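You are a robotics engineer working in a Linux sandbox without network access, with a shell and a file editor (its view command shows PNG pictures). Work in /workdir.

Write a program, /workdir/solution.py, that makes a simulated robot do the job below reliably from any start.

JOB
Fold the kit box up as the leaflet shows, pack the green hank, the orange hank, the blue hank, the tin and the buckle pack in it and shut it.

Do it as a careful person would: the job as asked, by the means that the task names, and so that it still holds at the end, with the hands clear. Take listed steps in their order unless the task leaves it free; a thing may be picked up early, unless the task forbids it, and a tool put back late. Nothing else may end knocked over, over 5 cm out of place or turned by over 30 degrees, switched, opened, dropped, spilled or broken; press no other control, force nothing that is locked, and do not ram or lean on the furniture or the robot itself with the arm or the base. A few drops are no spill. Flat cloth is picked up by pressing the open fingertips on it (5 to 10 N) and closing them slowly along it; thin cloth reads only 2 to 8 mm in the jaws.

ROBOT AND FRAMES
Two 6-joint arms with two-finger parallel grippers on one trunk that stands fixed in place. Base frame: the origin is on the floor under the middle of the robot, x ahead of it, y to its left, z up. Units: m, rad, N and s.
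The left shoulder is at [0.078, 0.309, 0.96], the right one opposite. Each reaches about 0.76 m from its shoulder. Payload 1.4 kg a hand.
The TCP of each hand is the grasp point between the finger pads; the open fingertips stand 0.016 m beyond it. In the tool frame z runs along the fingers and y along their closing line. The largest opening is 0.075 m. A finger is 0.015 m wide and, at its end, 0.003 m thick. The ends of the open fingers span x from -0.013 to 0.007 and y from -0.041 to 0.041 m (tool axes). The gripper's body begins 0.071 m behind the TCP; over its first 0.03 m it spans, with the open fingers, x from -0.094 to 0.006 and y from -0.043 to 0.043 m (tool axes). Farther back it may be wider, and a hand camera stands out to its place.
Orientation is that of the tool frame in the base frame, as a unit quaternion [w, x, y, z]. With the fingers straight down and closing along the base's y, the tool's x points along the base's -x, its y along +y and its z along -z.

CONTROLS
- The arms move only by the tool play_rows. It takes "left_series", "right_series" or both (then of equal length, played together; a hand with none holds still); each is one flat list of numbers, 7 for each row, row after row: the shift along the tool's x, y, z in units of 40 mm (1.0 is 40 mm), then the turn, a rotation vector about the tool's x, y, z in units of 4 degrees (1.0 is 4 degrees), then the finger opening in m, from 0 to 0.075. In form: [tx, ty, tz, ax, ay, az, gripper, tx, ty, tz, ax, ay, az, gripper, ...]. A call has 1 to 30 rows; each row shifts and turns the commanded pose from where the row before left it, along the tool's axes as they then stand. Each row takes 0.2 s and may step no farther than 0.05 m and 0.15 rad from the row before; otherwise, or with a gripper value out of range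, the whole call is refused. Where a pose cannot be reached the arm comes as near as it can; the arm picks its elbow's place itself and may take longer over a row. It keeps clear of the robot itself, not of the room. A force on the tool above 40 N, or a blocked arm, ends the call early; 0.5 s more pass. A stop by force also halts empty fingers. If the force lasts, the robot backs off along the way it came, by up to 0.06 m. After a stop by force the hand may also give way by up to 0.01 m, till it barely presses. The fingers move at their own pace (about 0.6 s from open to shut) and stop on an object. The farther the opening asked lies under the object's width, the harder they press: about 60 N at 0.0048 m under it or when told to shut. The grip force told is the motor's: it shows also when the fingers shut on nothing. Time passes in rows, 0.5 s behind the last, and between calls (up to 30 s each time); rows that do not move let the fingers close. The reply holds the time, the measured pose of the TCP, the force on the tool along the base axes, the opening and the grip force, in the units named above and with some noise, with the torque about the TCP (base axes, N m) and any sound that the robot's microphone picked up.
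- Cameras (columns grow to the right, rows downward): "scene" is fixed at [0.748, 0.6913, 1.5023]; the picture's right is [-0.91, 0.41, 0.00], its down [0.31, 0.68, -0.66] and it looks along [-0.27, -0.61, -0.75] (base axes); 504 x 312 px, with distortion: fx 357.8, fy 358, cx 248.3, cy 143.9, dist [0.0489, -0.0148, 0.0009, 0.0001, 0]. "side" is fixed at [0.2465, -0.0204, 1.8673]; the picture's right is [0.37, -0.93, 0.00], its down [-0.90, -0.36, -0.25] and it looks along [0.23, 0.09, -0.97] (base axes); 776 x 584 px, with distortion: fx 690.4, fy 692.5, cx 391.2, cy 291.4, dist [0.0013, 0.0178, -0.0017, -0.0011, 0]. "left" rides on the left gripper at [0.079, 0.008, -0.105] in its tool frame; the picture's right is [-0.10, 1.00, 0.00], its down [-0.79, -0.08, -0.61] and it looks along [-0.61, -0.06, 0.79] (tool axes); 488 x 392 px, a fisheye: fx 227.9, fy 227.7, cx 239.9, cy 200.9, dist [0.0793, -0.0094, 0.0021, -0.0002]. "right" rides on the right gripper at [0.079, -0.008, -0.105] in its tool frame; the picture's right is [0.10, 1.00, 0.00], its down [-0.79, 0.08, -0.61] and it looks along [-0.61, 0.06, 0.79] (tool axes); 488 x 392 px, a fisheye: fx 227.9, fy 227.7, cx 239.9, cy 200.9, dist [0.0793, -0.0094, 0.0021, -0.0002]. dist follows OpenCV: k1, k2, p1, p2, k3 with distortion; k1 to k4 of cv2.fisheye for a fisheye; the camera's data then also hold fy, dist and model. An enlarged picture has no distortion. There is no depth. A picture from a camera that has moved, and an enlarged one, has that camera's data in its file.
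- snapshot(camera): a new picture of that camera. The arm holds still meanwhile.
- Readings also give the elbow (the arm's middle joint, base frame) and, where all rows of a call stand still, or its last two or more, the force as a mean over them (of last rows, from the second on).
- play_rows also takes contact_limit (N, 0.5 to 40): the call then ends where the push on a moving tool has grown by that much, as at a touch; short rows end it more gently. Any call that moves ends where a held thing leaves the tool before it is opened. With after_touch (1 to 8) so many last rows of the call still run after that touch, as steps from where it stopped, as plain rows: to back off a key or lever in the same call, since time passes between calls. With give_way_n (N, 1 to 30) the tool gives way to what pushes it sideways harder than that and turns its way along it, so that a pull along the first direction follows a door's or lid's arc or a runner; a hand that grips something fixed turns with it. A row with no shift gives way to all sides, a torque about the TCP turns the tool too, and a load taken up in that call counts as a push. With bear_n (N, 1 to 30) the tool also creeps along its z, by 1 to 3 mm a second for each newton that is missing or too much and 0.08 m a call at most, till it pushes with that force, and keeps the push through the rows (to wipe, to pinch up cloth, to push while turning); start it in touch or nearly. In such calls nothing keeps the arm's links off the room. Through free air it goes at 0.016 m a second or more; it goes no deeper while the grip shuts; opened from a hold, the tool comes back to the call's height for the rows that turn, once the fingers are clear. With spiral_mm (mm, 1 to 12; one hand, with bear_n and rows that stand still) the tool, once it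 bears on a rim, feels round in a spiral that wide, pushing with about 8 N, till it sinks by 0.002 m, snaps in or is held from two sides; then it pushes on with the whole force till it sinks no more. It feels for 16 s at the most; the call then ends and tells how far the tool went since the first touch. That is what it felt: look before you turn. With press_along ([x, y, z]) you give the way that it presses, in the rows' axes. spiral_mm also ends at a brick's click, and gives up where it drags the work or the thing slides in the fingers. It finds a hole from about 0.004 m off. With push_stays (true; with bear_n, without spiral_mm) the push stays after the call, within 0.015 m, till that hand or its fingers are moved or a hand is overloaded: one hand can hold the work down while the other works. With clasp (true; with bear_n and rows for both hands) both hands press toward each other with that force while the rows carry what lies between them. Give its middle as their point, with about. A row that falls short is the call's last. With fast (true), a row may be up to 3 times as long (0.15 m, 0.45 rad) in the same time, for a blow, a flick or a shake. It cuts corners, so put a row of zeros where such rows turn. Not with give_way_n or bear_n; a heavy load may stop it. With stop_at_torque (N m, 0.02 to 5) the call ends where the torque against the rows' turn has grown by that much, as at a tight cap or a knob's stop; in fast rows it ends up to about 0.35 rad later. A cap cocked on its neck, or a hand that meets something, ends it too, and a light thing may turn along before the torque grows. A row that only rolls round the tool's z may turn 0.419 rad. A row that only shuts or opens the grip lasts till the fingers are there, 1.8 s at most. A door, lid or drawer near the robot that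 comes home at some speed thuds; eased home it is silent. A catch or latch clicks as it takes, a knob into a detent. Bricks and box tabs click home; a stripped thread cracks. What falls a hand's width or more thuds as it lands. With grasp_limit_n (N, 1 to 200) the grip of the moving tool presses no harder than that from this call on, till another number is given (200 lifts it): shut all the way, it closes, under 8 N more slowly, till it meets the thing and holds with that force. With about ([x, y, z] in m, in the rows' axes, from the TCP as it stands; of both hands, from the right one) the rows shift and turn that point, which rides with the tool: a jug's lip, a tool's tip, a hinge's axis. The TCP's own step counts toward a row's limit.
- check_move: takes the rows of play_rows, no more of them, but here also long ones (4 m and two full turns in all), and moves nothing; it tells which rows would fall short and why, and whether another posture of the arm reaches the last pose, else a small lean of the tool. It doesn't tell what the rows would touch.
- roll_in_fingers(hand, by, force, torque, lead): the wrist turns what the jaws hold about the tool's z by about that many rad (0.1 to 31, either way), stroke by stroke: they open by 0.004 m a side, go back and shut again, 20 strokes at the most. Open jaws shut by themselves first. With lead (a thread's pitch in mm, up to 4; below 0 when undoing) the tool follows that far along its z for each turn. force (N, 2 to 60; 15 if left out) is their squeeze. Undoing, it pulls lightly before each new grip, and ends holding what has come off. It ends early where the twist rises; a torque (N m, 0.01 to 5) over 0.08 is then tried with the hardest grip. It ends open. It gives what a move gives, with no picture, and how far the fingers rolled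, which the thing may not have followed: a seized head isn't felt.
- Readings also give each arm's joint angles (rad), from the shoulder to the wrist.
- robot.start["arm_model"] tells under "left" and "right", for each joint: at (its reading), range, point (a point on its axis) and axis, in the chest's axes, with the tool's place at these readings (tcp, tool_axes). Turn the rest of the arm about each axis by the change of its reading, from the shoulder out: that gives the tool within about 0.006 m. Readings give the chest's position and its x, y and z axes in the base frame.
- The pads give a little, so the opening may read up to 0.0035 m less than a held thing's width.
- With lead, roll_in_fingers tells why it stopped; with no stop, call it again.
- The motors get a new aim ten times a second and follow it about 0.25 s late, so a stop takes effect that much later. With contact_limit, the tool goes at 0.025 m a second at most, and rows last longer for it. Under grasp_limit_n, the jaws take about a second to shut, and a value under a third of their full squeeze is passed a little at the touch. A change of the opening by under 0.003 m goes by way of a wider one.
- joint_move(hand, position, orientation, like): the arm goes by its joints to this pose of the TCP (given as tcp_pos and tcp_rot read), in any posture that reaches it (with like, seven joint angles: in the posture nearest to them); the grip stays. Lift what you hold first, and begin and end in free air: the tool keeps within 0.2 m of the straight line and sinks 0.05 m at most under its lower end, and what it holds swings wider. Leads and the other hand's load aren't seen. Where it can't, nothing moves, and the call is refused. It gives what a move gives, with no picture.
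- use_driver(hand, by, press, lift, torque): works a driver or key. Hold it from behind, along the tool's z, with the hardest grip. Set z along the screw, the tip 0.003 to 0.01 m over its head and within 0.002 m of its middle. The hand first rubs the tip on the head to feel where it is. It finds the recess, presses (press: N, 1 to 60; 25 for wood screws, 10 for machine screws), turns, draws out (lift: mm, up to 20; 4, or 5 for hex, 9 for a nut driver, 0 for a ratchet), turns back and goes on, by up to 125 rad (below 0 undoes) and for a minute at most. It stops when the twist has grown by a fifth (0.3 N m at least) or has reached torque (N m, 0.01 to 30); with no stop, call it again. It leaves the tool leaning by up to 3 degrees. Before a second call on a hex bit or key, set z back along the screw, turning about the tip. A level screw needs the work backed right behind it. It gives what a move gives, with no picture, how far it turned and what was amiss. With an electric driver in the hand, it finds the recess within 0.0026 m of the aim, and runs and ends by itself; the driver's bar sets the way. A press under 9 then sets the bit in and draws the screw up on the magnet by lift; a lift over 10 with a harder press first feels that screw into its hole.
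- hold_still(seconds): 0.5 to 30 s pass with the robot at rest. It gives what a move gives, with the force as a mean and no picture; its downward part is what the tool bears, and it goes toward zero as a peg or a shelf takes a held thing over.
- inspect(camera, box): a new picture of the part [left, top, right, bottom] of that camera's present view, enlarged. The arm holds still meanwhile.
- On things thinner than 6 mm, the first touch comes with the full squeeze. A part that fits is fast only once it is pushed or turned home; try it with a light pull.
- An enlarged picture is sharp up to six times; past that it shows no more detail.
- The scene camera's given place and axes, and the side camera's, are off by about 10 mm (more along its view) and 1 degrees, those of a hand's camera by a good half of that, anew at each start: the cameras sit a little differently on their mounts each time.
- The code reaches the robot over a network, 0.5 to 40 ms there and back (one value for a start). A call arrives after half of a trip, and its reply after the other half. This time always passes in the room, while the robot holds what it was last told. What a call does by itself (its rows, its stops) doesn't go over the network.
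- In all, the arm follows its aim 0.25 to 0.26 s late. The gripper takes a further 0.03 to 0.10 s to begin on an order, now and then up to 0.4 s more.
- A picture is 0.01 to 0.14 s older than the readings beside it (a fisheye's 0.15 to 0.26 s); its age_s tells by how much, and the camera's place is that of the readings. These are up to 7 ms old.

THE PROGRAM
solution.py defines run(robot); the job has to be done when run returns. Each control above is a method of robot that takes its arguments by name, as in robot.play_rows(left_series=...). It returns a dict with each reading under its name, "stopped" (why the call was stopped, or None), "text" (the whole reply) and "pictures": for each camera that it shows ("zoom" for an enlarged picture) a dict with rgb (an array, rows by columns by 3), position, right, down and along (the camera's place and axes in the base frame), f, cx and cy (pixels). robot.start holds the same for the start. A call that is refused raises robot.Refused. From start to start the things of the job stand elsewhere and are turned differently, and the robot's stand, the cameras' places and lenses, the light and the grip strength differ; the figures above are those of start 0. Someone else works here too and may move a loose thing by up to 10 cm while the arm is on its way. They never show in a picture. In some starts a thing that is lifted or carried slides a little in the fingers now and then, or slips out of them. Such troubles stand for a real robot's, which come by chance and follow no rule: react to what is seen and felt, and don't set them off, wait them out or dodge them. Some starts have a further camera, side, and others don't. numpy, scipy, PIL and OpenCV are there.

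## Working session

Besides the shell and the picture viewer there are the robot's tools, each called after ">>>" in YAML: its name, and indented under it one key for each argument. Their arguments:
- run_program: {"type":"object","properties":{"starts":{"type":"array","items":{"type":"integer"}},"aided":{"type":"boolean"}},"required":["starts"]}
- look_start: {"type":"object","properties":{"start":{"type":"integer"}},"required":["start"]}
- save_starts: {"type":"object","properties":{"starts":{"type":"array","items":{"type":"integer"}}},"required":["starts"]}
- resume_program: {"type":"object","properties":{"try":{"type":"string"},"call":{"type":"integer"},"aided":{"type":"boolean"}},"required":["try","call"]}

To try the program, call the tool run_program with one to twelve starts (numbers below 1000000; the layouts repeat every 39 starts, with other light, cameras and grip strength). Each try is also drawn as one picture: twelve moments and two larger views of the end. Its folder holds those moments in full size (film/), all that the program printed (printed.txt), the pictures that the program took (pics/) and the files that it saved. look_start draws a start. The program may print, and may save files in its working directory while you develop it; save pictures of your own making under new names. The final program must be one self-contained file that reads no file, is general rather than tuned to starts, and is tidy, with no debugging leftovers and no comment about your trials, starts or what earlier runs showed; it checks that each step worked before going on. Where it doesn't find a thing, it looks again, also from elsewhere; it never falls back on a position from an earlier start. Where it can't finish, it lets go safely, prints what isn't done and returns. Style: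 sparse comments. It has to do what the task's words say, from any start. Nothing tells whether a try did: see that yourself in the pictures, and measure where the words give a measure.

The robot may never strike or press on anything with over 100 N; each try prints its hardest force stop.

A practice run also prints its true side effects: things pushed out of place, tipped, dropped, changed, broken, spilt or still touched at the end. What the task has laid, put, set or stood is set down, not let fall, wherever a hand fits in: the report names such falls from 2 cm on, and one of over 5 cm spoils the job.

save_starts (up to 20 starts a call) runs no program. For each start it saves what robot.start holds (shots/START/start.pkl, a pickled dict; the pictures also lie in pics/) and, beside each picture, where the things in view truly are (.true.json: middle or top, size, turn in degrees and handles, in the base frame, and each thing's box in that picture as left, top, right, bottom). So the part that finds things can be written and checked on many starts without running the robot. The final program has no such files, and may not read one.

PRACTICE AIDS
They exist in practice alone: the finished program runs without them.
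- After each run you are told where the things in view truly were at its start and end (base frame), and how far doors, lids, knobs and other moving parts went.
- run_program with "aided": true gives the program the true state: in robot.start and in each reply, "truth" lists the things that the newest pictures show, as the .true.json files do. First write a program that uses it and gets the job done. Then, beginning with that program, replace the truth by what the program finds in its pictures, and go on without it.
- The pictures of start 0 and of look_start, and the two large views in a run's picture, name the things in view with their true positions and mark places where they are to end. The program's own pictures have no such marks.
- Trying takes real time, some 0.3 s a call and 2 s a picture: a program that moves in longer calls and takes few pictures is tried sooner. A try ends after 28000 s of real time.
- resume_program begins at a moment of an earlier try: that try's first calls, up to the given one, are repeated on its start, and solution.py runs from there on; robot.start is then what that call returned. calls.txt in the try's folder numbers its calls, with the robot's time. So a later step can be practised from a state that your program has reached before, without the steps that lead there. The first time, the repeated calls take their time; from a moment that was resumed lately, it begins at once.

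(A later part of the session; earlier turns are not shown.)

```bash
cd /workdir; cat src/d_rig.py; cat dev/h.py; cat dev/fullrun.py; cat dev/res.py
```

```text
# An aim for a hand: the TCP's true pose, the opening, and the force and torque that the tool is to exert.
Key = namedtuple("Key", "p R width push", defaults=(None, np.zeros(6)))
STIFFNESS = np.array([80, 80, 80, 10, 10, 10.0])
FRICTION_LAG = np.array([0.005, 0.014, 0.009, 0.006, 0.008, 0.008])
DOWN = axes(-EZ, EY)
TABLE_TOP = (np.eye(3), EZ * (TABLE - 0.5), np.array([2, 2, 0.5]))
TRUNK = [(np.eye(3), np.array([0, 0, 0.86]), np.array([0.158, 0.45, 0.06]))]
TRUNK += [(np.eye(3), np.array([0.06, y, 1]), np.array([0.075, 0.06, 0.12])) for y in (-0.3, 0.3)]
TRUNK += [(np.eye(3), np.array([0, 0, 0.96]), np.array([0.158, 0.18, 0.05]))]
FOREARM, FINGERS = 7, 6


def other(hand):
    return HANDS[hand == "left"]


def between(a, b, step=0.06):
    return np.linspace(a, b, int(abs(b - a).max() / step) + 2)


def sphere_gap(ours, theirs):
    """The least gap between two sets of spheres, at any of their poses."""
    (a, r), (b, s) = ours, theirs
    return (cdist(a.reshape(-1, 3), b.reshape(-1, 3)) - np.tile(r, len(a))[:, None] - np.tile(s, len(b))).min()


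class Rig:
    """Moves the arms along joint paths, leading the soft joints by their friction and by the force wanted."""

    def __init__(self, robot):
        self.robot = robot
        chest = np.array(robot.start["chest position"])
        self.arms = {h: Arm(robot.start["arm_model"][h], chest) for h in HANDS}
        self.world = World(self.arms)
        self.q, self.furniture, self.loose, self.astray, self.laden = {}, [], {}, set(), set()
        self.clicked = False
        self.note(robot.start)
        self.aim = dict(self.q)
        self.lead, self.bend, self.push = ({h: np.zeros(6) for h in HANDS} for _ in range(3))
        self.width = {h: min(OPEN, robot.start[h + "_width"]) for h in HANDS}

    def note(self, reply):
        self.reply = reply
        self.clicked |= any(line.startswith("heard") and "click" in line for line in reply.get("text", "").split("\n"))
        for h in HANDS:
            R = Rotation.from_quat(np.roll(reply[h + "_tcp_rot"], -1)).as_matrix()
            self.q[h] = self.arms[h].refine(reply[h + "_tcp_pos"], R, np.array(reply[h + "_joint angles"])[JOINTS])

    def pose(self, hand):
        return self.world.tool(hand, self.q[hand])

    def tip(self, hand):
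        p, R = self.pose(hand)
        return p + R[:, 2] * TIP

    def opening(self, hand):
        return self.reply[hand + "_width"]

    def view(self, hand):
        picture = self.robot.snapshot(camera=hand)["pictures"][hand]
        p, R = self.arms[hand].fk(self.q[hand])
        far = other(hand)
        centres, radii = self.arms[far].spheres(self.q[far] + self.world.errors(far)[:6], self.opening(far))
        held = self.tip(hand) + np.outer((-0.025, 0, 0.025)[:3 * (hand in self.laden)], R[:, 0]) - R[:, 2] * 0.01
        return {**picture, "hand": hand, "q": self.q[hand], "mount": R.T @ (picture["position"] - p),
                "arm": (np.vstack([centres[0], held]), np.r_[radii + 0.006, [0.028] * len(held)]),
                "opening": self.opening(hand),
                "axes": R.T @ np.c_[picture["right"], picture["down"], picture["along"]]}

    def sent(self, hand):
        return self.aim[hand] + self.lead[hand] + self.bend[hand]

    def bending(self, hand, q, push):
        return self.arms[hand].jacobian(q)[2].T @ push / STIFFNESS if push.any() else np.zeros(6)

    def series(self, hand, Q, widths):
        poses = [self.arms[hand].fk(q) for q in Q]
        return np.array([[*(R.T @ (b - a) / 0.04), *(logm(R.T @ B) / rad(4)), np.clip(w, 0, OPEN)]
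                         for (a, R), (b, B), w in zip(poses, poses[1:], widths)]).round(5)

    def send(self, sent, widths, **options):
        """Plays the steps between these joint aims, split where they are too long for a row."""
        scale = 3 if options.get("fast") else 1
        while len(next(iter(widths.values()))):
            rows = {h: self.series(h, sent[h][:31], widths[h]) for h in sent}
            long = np.flatnonzero(np.any([(norm(r[:, :3], axis=1) > 1.24 * scale) |
                                          (norm(r[:, 3:6], axis=1) > 2.13 * scale) for r in rows.values()], 0))
            if len(long):
                sent = {h: np.insert(Q, long + 1, (Q[long] + Q[long + 1]) / 2, 0) for h, Q in sent.items()}
                widths = {h: np.insert(w, long, w[long]) for h, w in widths.items()}
                continue
            try:
                self.note(self.robot.play_rows(**{h + "_series": r.ravel().tolist() for h, r in rows.items()}, **options))
            except self.robot.Refused as refusal:
                self.halt(rows, refusal)
            if self.reply["stopped"]:
                self.halt(HANDS, self.reply["stopped"])
            if "short" in self.reply["text"]:
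                self.halt(rows, "an arm fell short of its aim")
            sent, widths = {h: Q[30:] for h, Q in sent.items()}, {h: w[30:] for h, w in widths.items()}

    def halt(self, hands, why):
        log("WHY", [l for l in self.reply["text"].split("\n") if not l.startswith(("left", "right", "chest", "t:")) or "short" in l])
        for h in hands:
            self.aim[h] = self.q[h]
            self.lead[h], self.bend[h], self.push[h] = np.zeros((3, 6))
            self.astray.add(h)
        raise Stopped(why)

    def miss(self, hand):
        """How far the tool stands from its aim."""
        return norm(self.arms[hand].fk(self.aim[hand])[0] - self.arms[hand].fk(self.q[hand])[0])

    def realign(self, hand):
        """After a stop the arm's command is unknown; a joint move in free air sets it anew."""
        p, R = self.arms[hand].fk(self.sent(hand))
        try:
            self.note(self.robot.joint_move(hand=hand, position=p.tolist(), like=np.insert(self.q[hand], 2, 0).tolist(),
                                            orientation=np.roll(Rotation.from_matrix(R).as_quat(), 1).tolist()))
            self.astray.discard(hand)
        except self.robot.Refused as refusal:
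            log("realign", refusal)

    def play(self, paths, **options):
        """Plays each hand's rows of joint angles, opening and push."""
        count = max(map(len, paths.values()))
        sent, widths = {}, {}
        for h, path in paths.items():
            path = path + path[-1:] * (count - len(path))
            sent[h], widths[h] = [self.sent(h)], np.array([row[1] for row in path], float)
            for q, self.width[h], self.push[h] in path:
                self.lead[h] = np.clip(self.lead[h] + 3 * (q - self.aim[h]), -FRICTION_LAG, FRICTION_LAG)
                self.aim[h], self.bend[h] = q, self.bending(h, q, self.push[h])
                sent[h].append(self.sent(h))
        self.send({h: np.array(Q) for h, Q in sent.items()}, widths, **options)

    def line(self, hand, keys, speed=0.12, spin=0.5):
        """Rows along straight pieces through the keys."""
        q, width, push, rows = self.aim[hand], self.width[hand], self.push[hand], []
        p, R = self.world.tool(hand, q)
        for key in keys:
            twist, before, after = logm(key.R @ R.T), width, width if key.width is None else key.width
            seconds = max(norm(key.p - p) / speed, norm(twist) / spin, norm(key.push - push) / 25)
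            n = max(1, round(seconds / 0.2 + 0.3))
            for s in np.arange(1, n + 1) / n:
                q = self.world.readings(hand, p + (key.p - p) * s, expm(twist * s) @ R, q)
                wanted = before + (after - before) * s
                if s == 1 or min(abs(wanted - width), abs(wanted - after)) > 0.0032:
                    width = wanted
                rows.append((q, width, push + (key.push - push) * s))
            p, R, push = key.p, key.R, key.push
        return rows

    def steps(self, hand, keys):
        """One row for each key."""
        q, rows = self.aim[hand], []
        for key in keys:
            q = self.world.readings(hand, key.p, key.R, q)
            rows.append((q, key.width, key.push))
        return rows

    def move(self, hand, keys, speed=0.12, spin=0.5, rest=0, **options):
        rows = self.line(hand, keys, speed, spin)
        self.play({hand: rows + rows[-1:] * rest}, **options)

    def settle(self, hand, tolerance=0.0015):
        """Trims the lead until the arm, in free air, stands at its aim."""
        for _ in range(2):
            if self.miss(hand) < tolerance:
                return
            before, miss, lead = self.sent(hand), self.aim[hand] - self.q[hand], self.lead[hand]
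            trimmed = np.where(miss * lead > 0, lead + 0.8 * miss, np.sign(miss) * FRICTION_LAG * 0.8)
            self.lead[hand] = np.where(abs(miss) < 0.0012, lead, trimmed).clip(-2 * FRICTION_LAG, 2 * FRICTION_LAG)
            self.send({hand: np.array([before, self.sent(hand)])}, {hand: np.array([self.width[hand]])})

    def obstacles(self):
        return [TABLE_TOP, *self.furniture, *self.loose.values()]

    def clearance(self, hand, Q, width, blocks):
        centres, radii = self.arms[hand].spheres(Q + self.world.errors(hand)[:6], width, hand in self.laden)
        return np.minimum(gaps(blocks, centres, radii), gaps(TRUNK, centres[:, FOREARM:], radii[FOREARM:]) + 0.015)

    def apart(self, left, right, widths=(OPEN, OPEN)):
        """The gap between the arms at each pair of joint angles."""
        (a, r), (b, s) = self.arms["left"].spheres(left, widths[0]), self.arms["right"].spheres(right, widths[1])
        return (norm(a[:, :, None] - b[:, None], axis=3) - r[:, None] - s).min((1, 2))

    def solve(self, hand, key):
        q = self.arms[hand].ik(key.p, key.R)[0][0] - self.world.errors(hand)[:6]
        return self.world.readings(hand, key.p, key.R, q)

    def parked(self, hand):
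        side = 1 if hand == "left" else -1
        return Key(np.array([0.33, side * 0.32, TABLE + 0.23]), turn(EY, -15) @ DOWN)

    def lifted(self, hand, q):
        """The postures in reach that hold the hand higher."""
        p, R = self.arms[hand].fk(q)
        shifts = [EZ * z - R[:, 2] * z / 2 for z in (0.03, 0.06, 0.1)] + [EZ * 0.02 - R[:, 2] * 0.1]
        Q, room = self.arms[hand].ik(p + shifts, [R] * 4)
        return list(Q[room > 0.02])

    def route(self, hand, goal, width, alone):
        """The shortest clear way to these joint angles, as a chain of postures."""
        start, blocks, far = self.aim[hand], self.obstacles() + slabs(self.world.places()), other(hand)

        def lifted(q):
            return [[]] + [[above] for above in self.lifted(hand, q)]

        def cost(chain):
            return sum(abs(b - a).max() + 0.1 for a, b in zip(chain, chain[1:]))

        def clearance(Q):
            gap, poses = self.clearance(hand, Q, width, blocks), {hand: Q, far: self.aim[far]}
            return np.minimum(gap, self.apart(poses["left"], poses["right"], (width, width))) if alone else gap

        park = self.solve(hand, self.parked(hand))
        middles = [[], [(start + goal) / 4 + park / 2], [np.r_[park[:5], (start[5] + goal[5]) / 2]], [park]]
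        chains = [[start, *a, *m, *b, goal] for a in lifted(start) for m in middles for b in lifted(goal)]
        ends = clearance(np.array([start, goal]))
        best = -1, None
        for chain in sorted(chains, key=cost):
            Q = np.vstack([between(a, b) for a, b in zip(chain, chain[1:])])
            away = abs(Q[:, None] - [start, goal]).max(2)
            slack = (clearance(Q) - np.minimum(0.035, (ends - 0.003 + 0.05 * away).min(1))).min()
            if slack >= 0:
                return chain
            best = max(best, (slack, chain), key=lambda pair: pair[0])
        if best[0] < -0.02:
            raise Trouble(f"no clear way for the {hand} hand")
        return best[1]

    def pace(self, hand, chain, speed):
        rows = []
        for a, b in zip(chain, chain[1:]):
            steps = self.series(hand, np.linspace(a, b, 9), np.zeros(8))
            n = max(norm(steps[:, :3], axis=1).max(), norm(steps[:, 3:6], axis=1).max() / 2) * 8 / speed
            rows += list(np.linspace(a, b, int(n) + 2)[1:])
        return rows

    def in_reach(self, timed):
        """Whether the robot, which keeps clear of itself, would follow these joint paths."""
        rows = {}
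        for h, Q in timed.items():
            picks = np.linspace(0, len(Q) - 1, min(len(Q), 30)).round().astype(int)
            rows[h + "_series"] = self.series(h, np.vstack([self.sent(h), Q[picks]]), [self.width[h]] * 30).ravel().tolist()
        try:
            return "short" not in self.robot.check_move(**rows)["text"]
        except self.robot.Refused:
            return True

    def vet(self, hand, keys):
        """Makes sure, before anything is touched, that the robot will follow these keys."""
        Q = [q + self.bending(hand, q, push) for q, _, push in self.steps(hand, keys)]
        if not self.in_reach({hand: np.array(Q)}):
            raise Barred("the robot is in its own way")

    def travel(self, goals, speed, checked=True):
        """Takes the hands to these keys, together or one behind the other; tells whether there was a way."""
        widths = {h: self.width[h] if h not in goals or goals[h].width is None else goals[h].width for h in HANDS}
        ways = {h: [self.aim[h]] for h in HANDS}
        for h, key in goals.items():
            chain = self.route(h, self.solve(h, key), max(widths[h], self.width[h]), len(goals) == 1)
            ways[h] = self.pace(h, chain, speed)
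        for wait, first in [(0, "left"), *itertools.product((3, 6, 12, 30) * (len(goals) - 1), HANDS)]:
            late = other(first)
            timed = {first: ways[first], late: [self.aim[late]] * min(wait, len(ways[first])) + ways[late]}
            count = max(map(len, timed.values()))
            timed = {h: np.array(Q + Q[-1:] * (count + 2 - len(Q))) for h, Q in timed.items()}
            gap = self.apart(*(timed[h] + self.bend[h] for h in HANDS), [widths[h] for h in HANDS])
            clear = len(goals) == 1 or gap.min() > min(0.02, gap[0] - 0.004, gap[-1] - 0.004)
            if clear and (not checked or self.in_reach({h: timed[h] for h in goals})):
                paths = {h: [(q, widths[h], np.zeros(6)) for q in timed[h]] for h in goals}
                self.play(paths, fast=speed > 1, **({} if self.laden else {"grasp_limit_n": 200}))
                for h in goals:
                    if self.miss(h) > 0.014:
                        self.realign(h)
                return True
        return False

    def go(self, goals, speed=1.6):
        """Takes the hands through free air to these keys, if need be by way of their parking places."""
        for h in sorted(self.astray & set(goals)):
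            self.realign(h)
        if self.travel(goals, speed):
            return
        log("detour", list(goals))
        waiting = list(goals)
        for checked in (True, True, False):
            waiting = [h for h in waiting if not self.travel({h: self.parked(h)}, speed, checked)]
        if not self.travel(goals, speed):
            raise Barred("the robot is in its own way")

    def rate(self, hand, keys, blocks, beside=None):
        """The true and the sent joint angles for these keys, and their margin to limits and obstacles (1 is ample)."""
        arm, e = self.arms[hand], self.world.errors(hand)
        true, room = arm.ik([k.p - e[10:13] for k in keys], [k.R for k in keys])
        if room.min() < -0.05:
            return None, room.min() - 1
        bend = np.array([self.bending(hand, q, k.push) for q, k in zip(true, keys)])
        sent = true - e[:6] + bend
        room = min(room.min() + 0.05, (sent - arm.limits[:, 0]).min(), (arm.limits[:, 1] - sent).min())
        width = max(k.width or 0 for k in keys)
        centres, radii = arm.spheres(true, width)
        gap = min(gaps(blocks, centres[:, :-FINGERS - 2], radii[:-FINGERS - 2]).min(),
                  gaps(self.furniture, centres, radii).min())
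        Q = np.stack([true, sent])
        centres, radii = arm.spheres(Q, width)
        gap = min(gap, gaps(TRUNK, centres[:, FOREARM:], radii[FOREARM:]).min() - 0.007)
        for mine, theirs in zip(Q, () if beside is None else beside):
            order = 1 if hand == "left" else -1
            gap = min(gap, self.apart(*(mine, theirs)[::order], (min(width, 0.05), 0)[::order]).min() - 0.012)
        return Q, min((room - 0.04) / 0.2, gap / 0.02, 1)
# development harness: logging, checkpoints
import sys,os,pickle,glob,time
exec(open('/workdir/dev/lib.py').read())
import types; sys.modules['job']=types.ModuleType('job'); Place.__module__='job'; sys.modules['job'].Place=Place
LOG=open('log.txt','a') if 'runs' in os.getcwd() else sys.stdout
def log(*a): print(*a,file=LOG,flush=True)
def save(path,rgb): cv2.imwrite(path,np.ascontiguousarray(rgb[...,::-1]))
def draw(c,places,k=1,col=(0,255,0)):
    im=cv2.resize(c['rgb'],None,fx=k,fy=k,interpolation=cv2.INTER_CUBIC)
    for n,(R,t) in places.items():
        P=np.c_[PANELS[n].outline,np.full(len(PANELS[n].outline),CARD/2)]@R.T+t
        Q=np.concatenate([np.linspace(a,b,8) for a,b in zip(P,np.roll(P,-1,0))])
        u=(project(c,Q)+.5)*k-.5
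        cv2.polylines(im,[np.round(u*16).clip(-1e6,1e6).astype(np.int32)],True,col,1,cv2.LINE_AA,4)
    return im
def truth(g):
    T=g.reply.get('truth') or []
    return {t['name'][8:]:round(t['now']) for t in T if 'now' in t and t['name'].startswith('kit') and abs(t['now'])>.6},[(*t['centre'][:2],t['yaw'],t['tilt']) for t in T if t['name']=='kit box']
f1=lambda v:' '.join('%.0f'%x for x in v)
def state(g,tag,hs=HANDS):
    R0,t0=g.world.frame(); out=['%.0f'%g.reply['t'],tag]; o=np.array([0,0,TIP])
    for h in hs:
        p,R=g.pose(h); a,B=g.world.tool(h,g.aim[h])
        out+=[h[0].upper(),'tip',f1(R0.T@(p+R@o-t0)*1e3),'| miss',f1(R0.T@(a+B@o-p-R@o)*1e3),'| F',f1(R0.T@np.array(g.reply[h+'_contact_force'])),'| w %.1f g %.0f'%(g.opening(h)*1e3,g.reply[h+'_grip_force'])]
    if os.path.exists('/workdir/JE'): out+=['je',deg(g.sent(hs[0])-g.q[hs[0]]).round(1)]
    out+=[l for l in g.reply['text'].split('\n') if not l.startswith(('left','right','chest','t:'))]
    if 'truth' in g.reply: out+=truth(g)
    log(*out)
def keep(g,tag=''):
    os.makedirs('st',exist_ok=True); d={k:v for k,v in g.__dict__.items() if k not in('robot','world','arms','reply')}; d['fixed']=g.world.fixed
    pickle.dump((d,g.world.x,g.world.P,g.robot.start.get('arm_model')),open('st/%.1f.pkl'%g.reply['t'],'wb')); log('keep',tag,'t',g.reply['t'],'call',getattr(g.robot,'n','?'))
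class Count:
    def __init__(s,robot,n): s.robot=robot; s.start=robot.start; s.Refused=robot.Refused; s.n=n; s.t=robot.start['t']
    def __getattr__(s,name):
        f=getattr(s.robot,name)
        def call(**k):
            r=f(**k); s.n+=1; return r
        return call
def resume(robot,run,cls,n=0):
    f=min(glob.glob(f'/workdir/runs/{run if run[-1]==chr(47) else run+chr(42)}/st/*.pkl'),key=lambda x:abs(float(os.path.basename(x)[:-4])-robot.start['t'])); log('from',f,robot.start['t'])
    d,x,P,m=pickle.load(open(f,'rb')); robot.start['arm_model']=m; robot.start.setdefault('chest position',[0,0,.96])
    g=cls(Count(robot,n)); g.__dict__.update(d); g.world.x,g.world.P=x,P; g.world.fixed=d.get('fixed',set()); return g
NS=[0]
def show(g,v,k=1):
    NS[0]+=1; os.makedirs('my',exist_ok=True); save('my/%03d.png'%NS[0],draw(g.world.camera(v)[0],g.world.places(),k))
    pickle.dump((v,g.world.x,g.world.P,g.reply.get('truth'),getattr(g.world,'prior',None)),open('my/%03d.pkl'%NS[0],'wb'))
def peek(g,at,half=50,cam='side'):
    c=pickle.load(open('/workdir/shots/%d/start.pkl'%int(os.getcwd().split('start')[-1].split('_')[0]),'rb'))['pictures'][cam]; R0,t0=g.world.frame()
    u=project(c,R0@mm(at)+t0); H,W=c['rgb'].shape[:2]; hy=half*H/W; x=np.clip(u[0],half,W-half); y=np.clip(u[1],hy,H-hy)
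    z=g.robot.inspect(camera=cam,box=[int(x-half),int(y-hy),int(x+half),int(y+hy)])['pictures']['zoom']
    NS[0]+=1; os.makedirs('my',exist_ok=True); save('my/%03d.png'%NS[0],z['rgb'])
_fit=World.fit
def _fit2(w,v): w.prior=(w.x.copy(),w.P.copy()); return _fit(w,v)
World.fit=_fit2
class Dev(Job):
    def go(s,goals,*a):
        super().go(goals,*a); s.record(goals)
    def record(s,goals):
        with open('arrivals.txt','a') as f:
            for h in goals: print(s.reply['t'],HANDS.index(h),*np.r_[s.aim[h],s.lead[h],s.q[h]].round(4),file=f)
    def seen(s,v,m): show(s,v); log('  look',NS[0],v['hand'],'%.2f'%m,{k:round(a) for k,a in s.world.angles().items() if abs(a)>1},s.world.x[BOX:BOX+3]*[1e3,1e3,57.3])
    def trace(s,tag,h,*a):
        if a and isinstance(a[0],Stroke): k=a[0]; log('  stroke',k.name,'flip',k.flip,'lean',k.lean,'tilt',k.tilt,'along',k.along,'pin %.1f shut %.1f'%(k.pin*1e3,k.shut*1e3))
        if tag.startswith('KEEP'):
            if 'truth' in s.robot.start: full(s,tag)
            return keep(s,tag)
        state(s,tag,[h] if h else HANDS)
def calib(g,b):
    w=g.world; w.x[BOX:BOX+3]=b
    for k,(p,yaw,pitch,roll) in enumerate([([.36,.2,.95],35,0,0),([.46,.17,.86],0,28,17),([.42,.16,.84],75,6,-17)]):
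        g.go({h:Key(np.array(p)*[1,sg,1]+[0,.03,0],turn(EZ,-sg*yaw)@expm(rad([sg*roll,-pitch,0]))@DOWN,OPEN) for h,sg in zip(HANDS,(1,-1))})
        for h in HANDS:
            v=g.view(h); w.see_fingertips(v); g.seen(v,w.fit(v))
def zoomhand(g,h,box=(150,120,330,260)):
    z=g.robot.inspect(camera=h,box=list(box))['pictures']['zoom']; NS[0]+=1; os.makedirs('my',exist_ok=True); save('my/%03d.png'%NS[0],z['rgb'])
def spy(g,h,c,at,half=40):
    R0,t0=g.world.frame(); u=project(c,R0@mm(at)+t0); x=np.clip(u[0],half,488-half); y=np.clip(u[1],half*.7,392-half*.7); zoomhand(g,h,[int(x-half),int(y-half*.7),int(x+half),int(y+half*.7)])
def bk(g,tip,z,y,w=0.,F=(0,0,0)):
    R0,t0=g.world.frame(); return fingertip(R0@mm(tip)+t0,R0@axes(np.array(z,float),np.array(y,float)),w,R0@np.array(F,float))
class Null:
    def __init__(s,r): s.start=r.start; s.Refused=r.Refused
    def __getattr__(s,n): return lambda **k:{**s.start,'stopped':None,'text':''}
def full(g,tag,cam='side'):
    r=g.robot.snapshot(camera=cam); NS[0]+=1; os.makedirs('my',exist_ok=True); save('my/%03d.png'%NS[0],r['pictures'][cam]['rgb'])
    if 'truth' in r: g.reply['truth']=r['truth']
    state(g,tag)

def attempt(g,*steps):
    import traceback
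    try:
        for n in steps: getattr(g,n)()
        log('ALL DONE')
    except Trouble as e: log('GAVE UP',e)
    except Exception: log(traceback.format_exc())
    g.leave(); full(g,'end','scene')
STEPS=('survey','bend_inner_wall','raise_sides','fold_ears','close_front','fold_lid','pack','shut')
exec(open('/workdir/dev/h.py').read())
def run(robot):
    attempt(Dev(Count(robot,0)),*STEPS)
exec(open('/workdir/dev/h.py').read())
NEXT={'bent':2,'side':2,'ear':3,'lifted':4,'tray':5,'wing':5,'flap':5,'raised':6,'hank':6,'tin':6,'pack':6,'packed':7}
def run(robot):
    import re
    st=os.getcwd().split('start')[-1].split('_')[0].split('/')[0]; t=robot.start['t']; best=None
    for f in glob.glob(f'/workdir/runs/*_start{st}/log.txt'):
        for m in re.finditer(r'^keep KEEP (.*) t ([\d.]+) call (\d+)',open(f).read(),re.M):
            e=(abs(float(m[2])-t),-NEXT.get(m[1].split()[-1],0),f.split('/')[-2],m[1],int(m[3]))
            best=min(best or e,e)
    log('resume',best); g=resume(robot,best[2]+'/',Dev,best[4])
    if os.path.exists('/workdir/dev/pre.py'): exec(open('/workdir/dev/pre.py').read(),{**globals(),'g':g})
    k=-best[1]; last=int(open('/workdir/LAST').read()) if os.path.exists('/workdir/LAST') else 8
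    attempt(g,*STEPS[k:max(last,k+1)])
```

```bash
cd /workdir; ls runs | tail -8; cat solution.py; cat runs/102_*/log.txt | cut -c1-260 | tail -50
```

```text
098_start26
099_start8
100_start8
101_start117
101_start141
101_start142
101_start149
102_start141
exec(open('/workdir/dev/h.py').read())
def run(robot):
    g=Dev(Count(robot,0)); g.survey(); g.calibrate(); g.lift_edge('wall top'); g.lift_edge('inner wall'); keep(g,'KEEP probe')
    play=g.play
    def split(paths,**o):
        if o.get('fast') and o.get('grasp_limit_n')==PIN_GRIP:
            (h,rows),=paths.items()
            for a,b in ((0,3),(3,5),(5,8)):
                play({h:rows[a:b]},**o); state(g,'mid %d tilt %.0f'%(b,deg(np.arcsin(abs(g.pose(h)[1][2,1])))),[h]); log('   fingers',(g.fingers(h)*1e3).round(1).ravel())
            peek2(g); play({h:rows[12:]},**o)
        else: play(paths,**o)
    g.play=split
    g.lift_edge('inner wall'); g.lift_edge('inner wall')
def peek2(g):
    NS[0]+=1; save('my/%03d.png'%NS[0],g.view('right')['rgb'])
  look 1 right 0.99 {} [308.88  -58.061 337.894]
spot green hank 1.0 [ 0.255 -0.401] -3
spot orange hank 0.93 [ 0.347 -0.343] 84
spot blue hank 0.95 [0.281 0.329] 75
spot buckle pack 0.95 [0.541 0.319] 42
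spot tin 0.87 [ 0.425 -0.463] 0
table [ 0.169 -0.537  0.9    0.462] leaflet [ 0.612 -0.027] 12 home [ 0.41  -0.06   6.336] [('gree', 1.0, 0.255, -0.401), ('oran', 0.93, 0.347, -0.343), ('blue', 0.95, 0.281, 0.329), ('buck', 0.95, 0.541, 0.319), ('tin', 0.87, 0.425, -0.463)]
  look 2 left 0.98 {} [310.152 -58.882 337.733]
  look 3 right 1.00 {} [309.317 -59.378 337.633]
  look 4 left 0.97 {} [309.777 -59.226 337.521]
  look 5 right 0.99 {} [310.537 -59.457 337.63 ]
  look 6 right 0.92 {} [310.838 -58.756 337.658]
  stroke wall top flip -1 lean -20 tilt 34 along 0 pin 9.5 shut 7.1
24 gripped R tip -1 -161 1 | miss 1 2 0 | F -0 -4 25 | w 65.5 g 13 {'wall top': 1} [(0.302, -0.059, -21.0, 0)]
  look 7 right 0.89 {'wall top': 5, 'inner wall': 5} [310.219 -57.504 337.735]
30 after R tip 1 -164 82 | miss -1 2 1 | F 4 1 -1 | w 75.0 g 0 {'inner wall': 1, 'wall top': 7} [(0.303, -0.056, -21.0, 0)]
  look 8 right 0.93 {'wall top': 5, 'inner wall': 5} [310.876 -58.094 337.583]
  stroke inner wall flip -1 lean -20 tilt 41 along 0 pin 3.0 shut 4.0
36 gripped R tip -1 -168 1 | miss 1 3 1 | F -1 -3 23 | w 54.8 g 9 {'inner wall': 1, 'wall top': 7, 'front wall': -1} [(0.302, -0.059, -21.0, 0)]
  look 9 right 0.95 {'wall top': 4, 'inner wall': 14} [310.153 -61.334 337.538]
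42 after R tip 1 -171 83 | miss -1 -1 -0 | F 2 4 0 | w 74.9 g 0 {'inner wall': 8, 'wall top': 8} [(0.302, -0.059, -21.0, 0)]
keep KEEP probe t 42.2 call 36
  look 10 right 0.92 {'wall top': 4, 'inner wall': 14} [310.376 -61.286 337.508]
  stroke inner wall flip -1 lean -20 tilt 34 along 0 pin 3.0 shut 4.0
48 gripped R tip -0 -166 3 | miss -0 1 1 | F -0 -2 25 | w 52.9 g 14 {'inner wall': 9, 'wall top': 5, 'front wall': -2} [(0.302, -0.059, -21.0, 0)]
49 mid 3 tilt 17 R tip -0 -162 9 | miss 0 -1 2 | F -3 -4 27 | w 52.7 g 14 {'inner wall': 17, 'wall top': 12} [(0.302, -0.059, -21.0, 0)]
   fingers [  -0.6 -188.8   17.6   -0.1 -135.6    1.1]
50 mid 5 tilt 34 R tip -1 -156 15 | miss 1 -4 3 | F -3 -4 27 | w 52.4 g 12 {'inner wall': 25, 'wall top': 22} [(0.302, -0.059, -21.0, 0)]
   fingers [  -1.3 -179.3   30.4   -0.4 -133.2   -0.2]
51 mid 8 tilt 33 R tip -1 -156 15 | miss 1 -4 3 | F -3 -3 26 | w 52.4 g 11 {'inner wall': 25, 'wall top': 22} [(0.302, -0.059, -21.0, 0)]
   fingers [  -1.3 -179.2   30.4   -0.5 -133.    -0.2]
  look 12 right 0.96 {'wall top': 4, 'inner wall': 14} [309.029 -60.379 337.662]
55 after R tip 1 -177 82 | miss -0 2 1 | F 0 -1 -2 | w 74.8 g 0 {'inner wall': 10, 'wall top': 8, 'front wall': -1} [(0.302, -0.059, -21.0, 0)]
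  look 13 right 0.91 {'wall top': 4, 'inner wall': 15} [309.372 -60.913 337.517]
  stroke inner wall flip -1 lean -20 tilt 34 along 0 pin 3.0 shut 4.0
61 gripped R tip -1 -166 2 | miss 0 1 1 | F -2 -2 24 | w 52.9 g 14 {'inner wall': 10, 'wall top': 6, 'front wall': -2} [(0.302, -0.059, -21.0, 0)]
62 mid 3 tilt 18 R tip -1 -162 10 | miss 1 -1 1 | F -2 -3 26 | w 52.6 g 12 {'inner wall': 19, 'wall top': 13} [(0.302, -0.059, -21.0, 0)]
   fingers [  -1.1 -188.6   18.    -0.6 -135.7    1.1]
63 mid 5 tilt 33 R tip -2 -157 15 | miss 2 -3 3 | F -3 -4 26 | w 52.1 g 10 {'inner wall': 27, 'wall top': 22} [(0.302, -0.059, -21.0, 0)]
   fingers [  -2.  -179.7   30.    -1.1 -133.6   -0.2]
64 mid 8 tilt 33 R tip -2 -156 15 | miss 2 -4 3 | F -2 -2 28 | w 52.1 g 10 {'inner wall': 27, 'wall top': 22} [(0.302, -0.059, -21.0, 0)]
   fingers [  -2.  -179.5   29.9   -1.1 -133.4   -0.3]
  look 15 right 0.94 {'wall top': 4, 'inner wall': 16} [308.784 -60.401 337.705]
68 after R tip 1 -176 80 | miss -0 1 2 | F 1 -0 -2 | w 74.4 g 0 {'inner wall': 11, 'wall top': 8, 'front wall': -1} [(0.302, -0.059, -21.0, 0)]
```

```bash
cd /workdir; python3 dev/cl.py 101_start141/ 0 200 | cut -c1-220 | head -90; cat src/b_box.py
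```

```text
/workdir/runs/101_start141/
spot green hank 1.0 [ 0.255 -0.401] -3
spot orange hank 0.93 [ 0.347 -0.343] 84
spot blue hank 0.96 [0.281 0.329] 75
spot buckle pack 0.95 [0.541 0.319] 42
spot tin 0.84 [ 0.427 -0.463] 0
table [ 0.169 -0.537 0.9  0.462] leaflet [ 0.612 -0.027] 12 home [ 0.41 -0.06  6.336] [('gree', 1.0, 0.255, -0.401), ('oran', 0.93, 0.347, -0.343), ('blue', 0.96, 0.281, 0.329), ('buck', 0.95, 0.541, 0.319), ('tin', 0.84
 stroke wall top flip -1 lean -20 tilt 34 along 0 pin 9.5 shut 7.1
24 gripped R tip -0 -162 1 miss 0 3 0 F -1 -4 25 w 65.8 g 14 {} @303,-0.058,-21,0
 look 7 right 0.88 {T=5 I=5} [310 -57 338]
30 after R tip 2 -164 82 miss -1 1 0 F 3 0 -1 w 75.1 g 0 {I=2 T=7} @303,-0.056,-21,0
 stroke inner wall flip -1 lean -20 tilt 41 along 0 pin 3.0 shut 4.0
36 gripped R tip -1 -168 1 miss 1 2 1 F -1 -3 24 w 54.8 g 11 {} @302,-0.059,-21,0
 look 9 right 0.92 {I=14} [310 -62 338]
42 after R tip -0 -171 83 miss -0 -0 0 F 1 2 -1 w 74.8 g 0 {I=9} @302,-0.059,-21,0
 stroke inner wall flip -1 lean -20 tilt 34 along 0 pin 3.0 shut 4.0
48 gripped R tip -1 -166 3 miss 0 1 1 F 1 -0 24 w 52.9 g 15 {T=4 F=-2} @302,-0.059,-21,0
55 after R tip 2 -175 83 miss -2 0 -0 F -0 -1 -2 w 74.3 g 0 {T=7} @302,-0.059,-21,0
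 stroke inner wall flip -1 lean -20 tilt 34 along 0 pin 3.0 shut 4.0
60 gripped R tip -2 -167 3 miss 1 1 1 F -0 -3 24 w 51.4 g 12 {I=11 T=3} @302,-0.06,-21,0
 look 13 right 0.94 {I=16} [310 -61 338]
67 after R tip 2 -174 83 miss -2 -1 0 F 1 -1 -2 w 74.7 g 0 {T=8} @302,-0.059,-21,0
 stroke inner wall flip -1 lean -20 tilt 34 along 0 pin 3.0 shut 4.0
72 gripped R tip -1 -166 3 miss 1 1 1 F 0 -2 25 w 52.9 g 15 {T=5} @302,-0.06,-21,0
79 after R tip 3 -173 83 miss -2 -1 -0 F 0 0 -1 w 74.2 g 0 {T=7} @302,-0.06,-21,0
 stroke inner wall flip -1 lean -20 tilt 34 along 0 pin 3.0 shut 4.0
84 gripped R tip -1 -166 3 miss 1 1 1 F -2 -3 25 w 52.5 g 15 {T=4} @302,-0.06,-21,0
 look 17 right 0.93 {T=3 I=18} [309 -61 338]
91 after R tip 3 -173 81 miss -2 -2 2 F 1 -1 -2 w 74.8 g 0 {I=13 T=7} @302,-0.06,-21,0
 stroke inner wall flip -1 lean -20 tilt 34 along 0 pin 3.0 shut 4.0
96 gripped R tip -1 -165 3 miss 1 1 1 F -1 -2 25 w 52.5 g 15 {T=5} @302,-0.06,-21,0
103 after R tip 4 -176 84 miss -4 2 -1 F 1 -1 -2 w 75.1 g 0 {T=7} @302,-0.06,-21,0
 stroke inner wall flip -1 lean -20 tilt 34 along 0 pin 3.0 shut 4.0
108 gripped R tip 1 -167 3 miss -1 2 1 F -0 -2 25 w 51.2 g 14 {T=3} @302,-0.061,-21,0
 look 21 right 0.94 {I=20} [309 -62 338]
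115 after R tip 2 -174 82 miss -1 -1 1 F -0 -1 -2 w 74.9 g 0 {I=15 T=8} @302,-0.061,-21,0
 stroke inner wall flip -1 lean -20 tilt 34 along 0 pin 3.0 shut 4.0
120 gripped R tip -1 -165 3 miss 1 1 1 F -1 -4 25 w 51.9 g 15 {T=5} @302,-0.061,-21,0
127 after R tip 2 -173 83 miss -3 -2 -1 F -2 -2 -1 w 74.9 g 0 {T=7} @302,-0.061,-21,0
GAVE UP could not bend the inner wall
128 end L tip -126 361 215 miss 3 1 -1 F 0 0 -0 w 75.0 g 0 R tip 120 -231 214 miss -0 1 1 F 2 1 0 w 74.9 g 0 {} @302,-0.061,-21,0


# The blank, in its own frame: the origin under the middle of the base, y toward the lid.
CARD = 0.003
Panel = namedtuple("Panel", "parent pivot axis outline")


def cut_panels():
    def panel(parent, pivot, axis, outline):
        return Panel(parent, np.r_[mm(pivot), CARD / 2], np.r_[axis, 0.0], mm(outline))

    def mirrored(half):
        return half + [(-x, y) for x, y in half[::-1]]

    tabs = [(39, -193), (41, -196), (71, -196), (73, -193), (96, -193), (98.6, -141.4)]
    panels = {
        "base": panel(None, (0, 0), (0, 0), mirrored([(101.5, -81.5), (101.5, 81.5)])),
        "front wall": panel("base", (0, -81.5), (-1, 0), mirrored([(103, -135.5), (103, -81.5)])),
        "wall top": panel("front wall", (0, -134.5), (-1, 0), mirrored([(98.6, -141.4), (98.8, -134.5)])),
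        "inner wall": panel("wall top", (0, -141.4), (-1, 0), mirrored(tabs)),
        "back wall": panel("base", (0, 81.5), (1, 0), mirrored([(101.5, 81.5), (101.5, 135.5)])),
        "lid": panel("back wall", (0, 134.5), (1, 0), mirrored([(98, 134.5), (98, 289)])),
        "flap": panel("lid", (0, 287.6), (1, 0), mirrored([(92.6, 287.6), (80.6, 333)]))}
    side = np.array([(101.5, -79), (154.5, -79), (154.5, 79), (101.5, 79)])
    ear = np.array([(105, 78.3), (153, 78.3), (153, 118.5), (143, 138.2), (105, 138.2)])
    wing = np.array([(97, 141.3), (106, 143), (115.2, 149), (124.5, 159.5), (133.3, 173.5), (142, 190.8),
                     (142, 263.9), (97, 281)])
    for s, word in ((-1, "left"), (1, "right")):
        panels[f"{word} side"] = panel("base", (s * 101.5, 0), (0, -s), side * [s, 1])
        panels[f"{word} front ear"] = panel(f"{word} side", (0, -78.3), (-1, 0), ear * [s, -1])
        panels[f"{word} back ear"] = panel(f"{word} side", (0, 78.3), (1, 0), ear * [s, 1])
        panels[f"{word} wing"] = panel("lid", (s * 97, 0), (0, -s), wing * [s, 1])
    return panels


def rim(outline, step=0.006):
    """Points along an outline, each with its outward direction."""
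    ends = np.roll(outline, -1, 0)
    sense = np.sign(np.sum(outline[:, 0] * ends[:, 1] - outline[:, 1] * ends[:, 0]))
    rows = []
    for a, b in zip(outline, ends):
        length, d = norm(b - a), unit(b - a)
        if length > 0.008:
            n = max(1, int(length / step))
            along = 0.002 + (np.arange(n) + 0.5) / n * (length - 0.004)
            rows += [(*(a + d * s), sense * d[1], -sense * d[0]) for s in along]
    return np.array(rows)


def ring(outline, step=0.03):
    sides = zip(outline, np.roll(outline, -1, 0))
    points = np.vstack([np.linspace(a, b, int(norm(b - a) / step) + 1, endpoint=False) for a, b in sides])
    return np.c_[points, np.full(len(points), CARD / 2)]


PANELS = cut_panels()
CREASES = list(PANELS)[1:]
RIMS = {name: rim(p.outline) for name, p in PANELS.items()}
RINGS = {name: ring(p.outline) for name, p in PANELS.items()}
HULLS = {name: cv2.convexHull(p.outline.astype(np.float32))[:, 0].astype(float) for name, p in PANELS.items()}


def fold(angles, R=np.eye(3), t=np.zeros(3)):
    """Each panel's turn and shift for these crease angles (degrees), with the base at R, t."""
    places = {"base": (R, t)}
    for name in CREASES:
        panel = PANELS[name]
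        R, t = places[panel.parent]
        E = turn(panel.axis, angles.get(name, 0))
        places[name] = R @ E, t + R @ (panel.pivot - E @ panel.pivot)
    return places


def riders(crease):
    """The panels that turn with a crease."""
    return [crease] + [name for child in CREASES if PANELS[child].parent == crease for name in riders(child)]


def inside(hull, points):
    d = np.roll(hull, -1, 0) - hull
    return (d[:, 0] * (points[:, None, 1] - hull[:, 1]) >= d[:, 1] * (points[:, None, 0] - hull[:, 0])).all(1)


def cast(places, eye, points):
    """The nearest panel on each ray from the eye through a point, and its distance as a share of the point's."""
    share, who = np.full(len(points), np.inf), np.full(len(points), -1)
    for i, (name, (R, t)) in enumerate(places.items()):
        e, rays = R.T @ (eye - t), (points - eye) @ R
        for z in (0, CARD):
            s = (z - e[2]) / (rays[:, 2] + 1e-12)
            hit = (s > 0) & (s < share) & inside(HULLS[name], e[:2] + s[:, None] * rays[:, :2])
            share[hit], who[hit] = s[hit], i
    return who, share


def slabs(places):
    """The panels as blocks: axes, middle and half sizes."""
    blocks = []
    for name, (R, t) in places.items():
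        low, high = np.r_[PANELS[name].outline.min(0), 0], np.r_[PANELS[name].outline.max(0), CARD]
        blocks.append((R, R @ (low + high) / 2 + t, (high - low) / 2))
    return blocks


def gaps(blocks, centres, radii):
    """For each pose, the least gap between its spheres and the blocks."""
    gap = np.full(len(centres), 1.0)
    for R, middle, half in blocks:
        d = abs((centres - middle) @ R) - half
        gap = np.minimum(gap, (norm(np.maximum(d, 0), axis=-1) + np.minimum(d.max(-1), 0) - radii).min(-1))
    return gap
```

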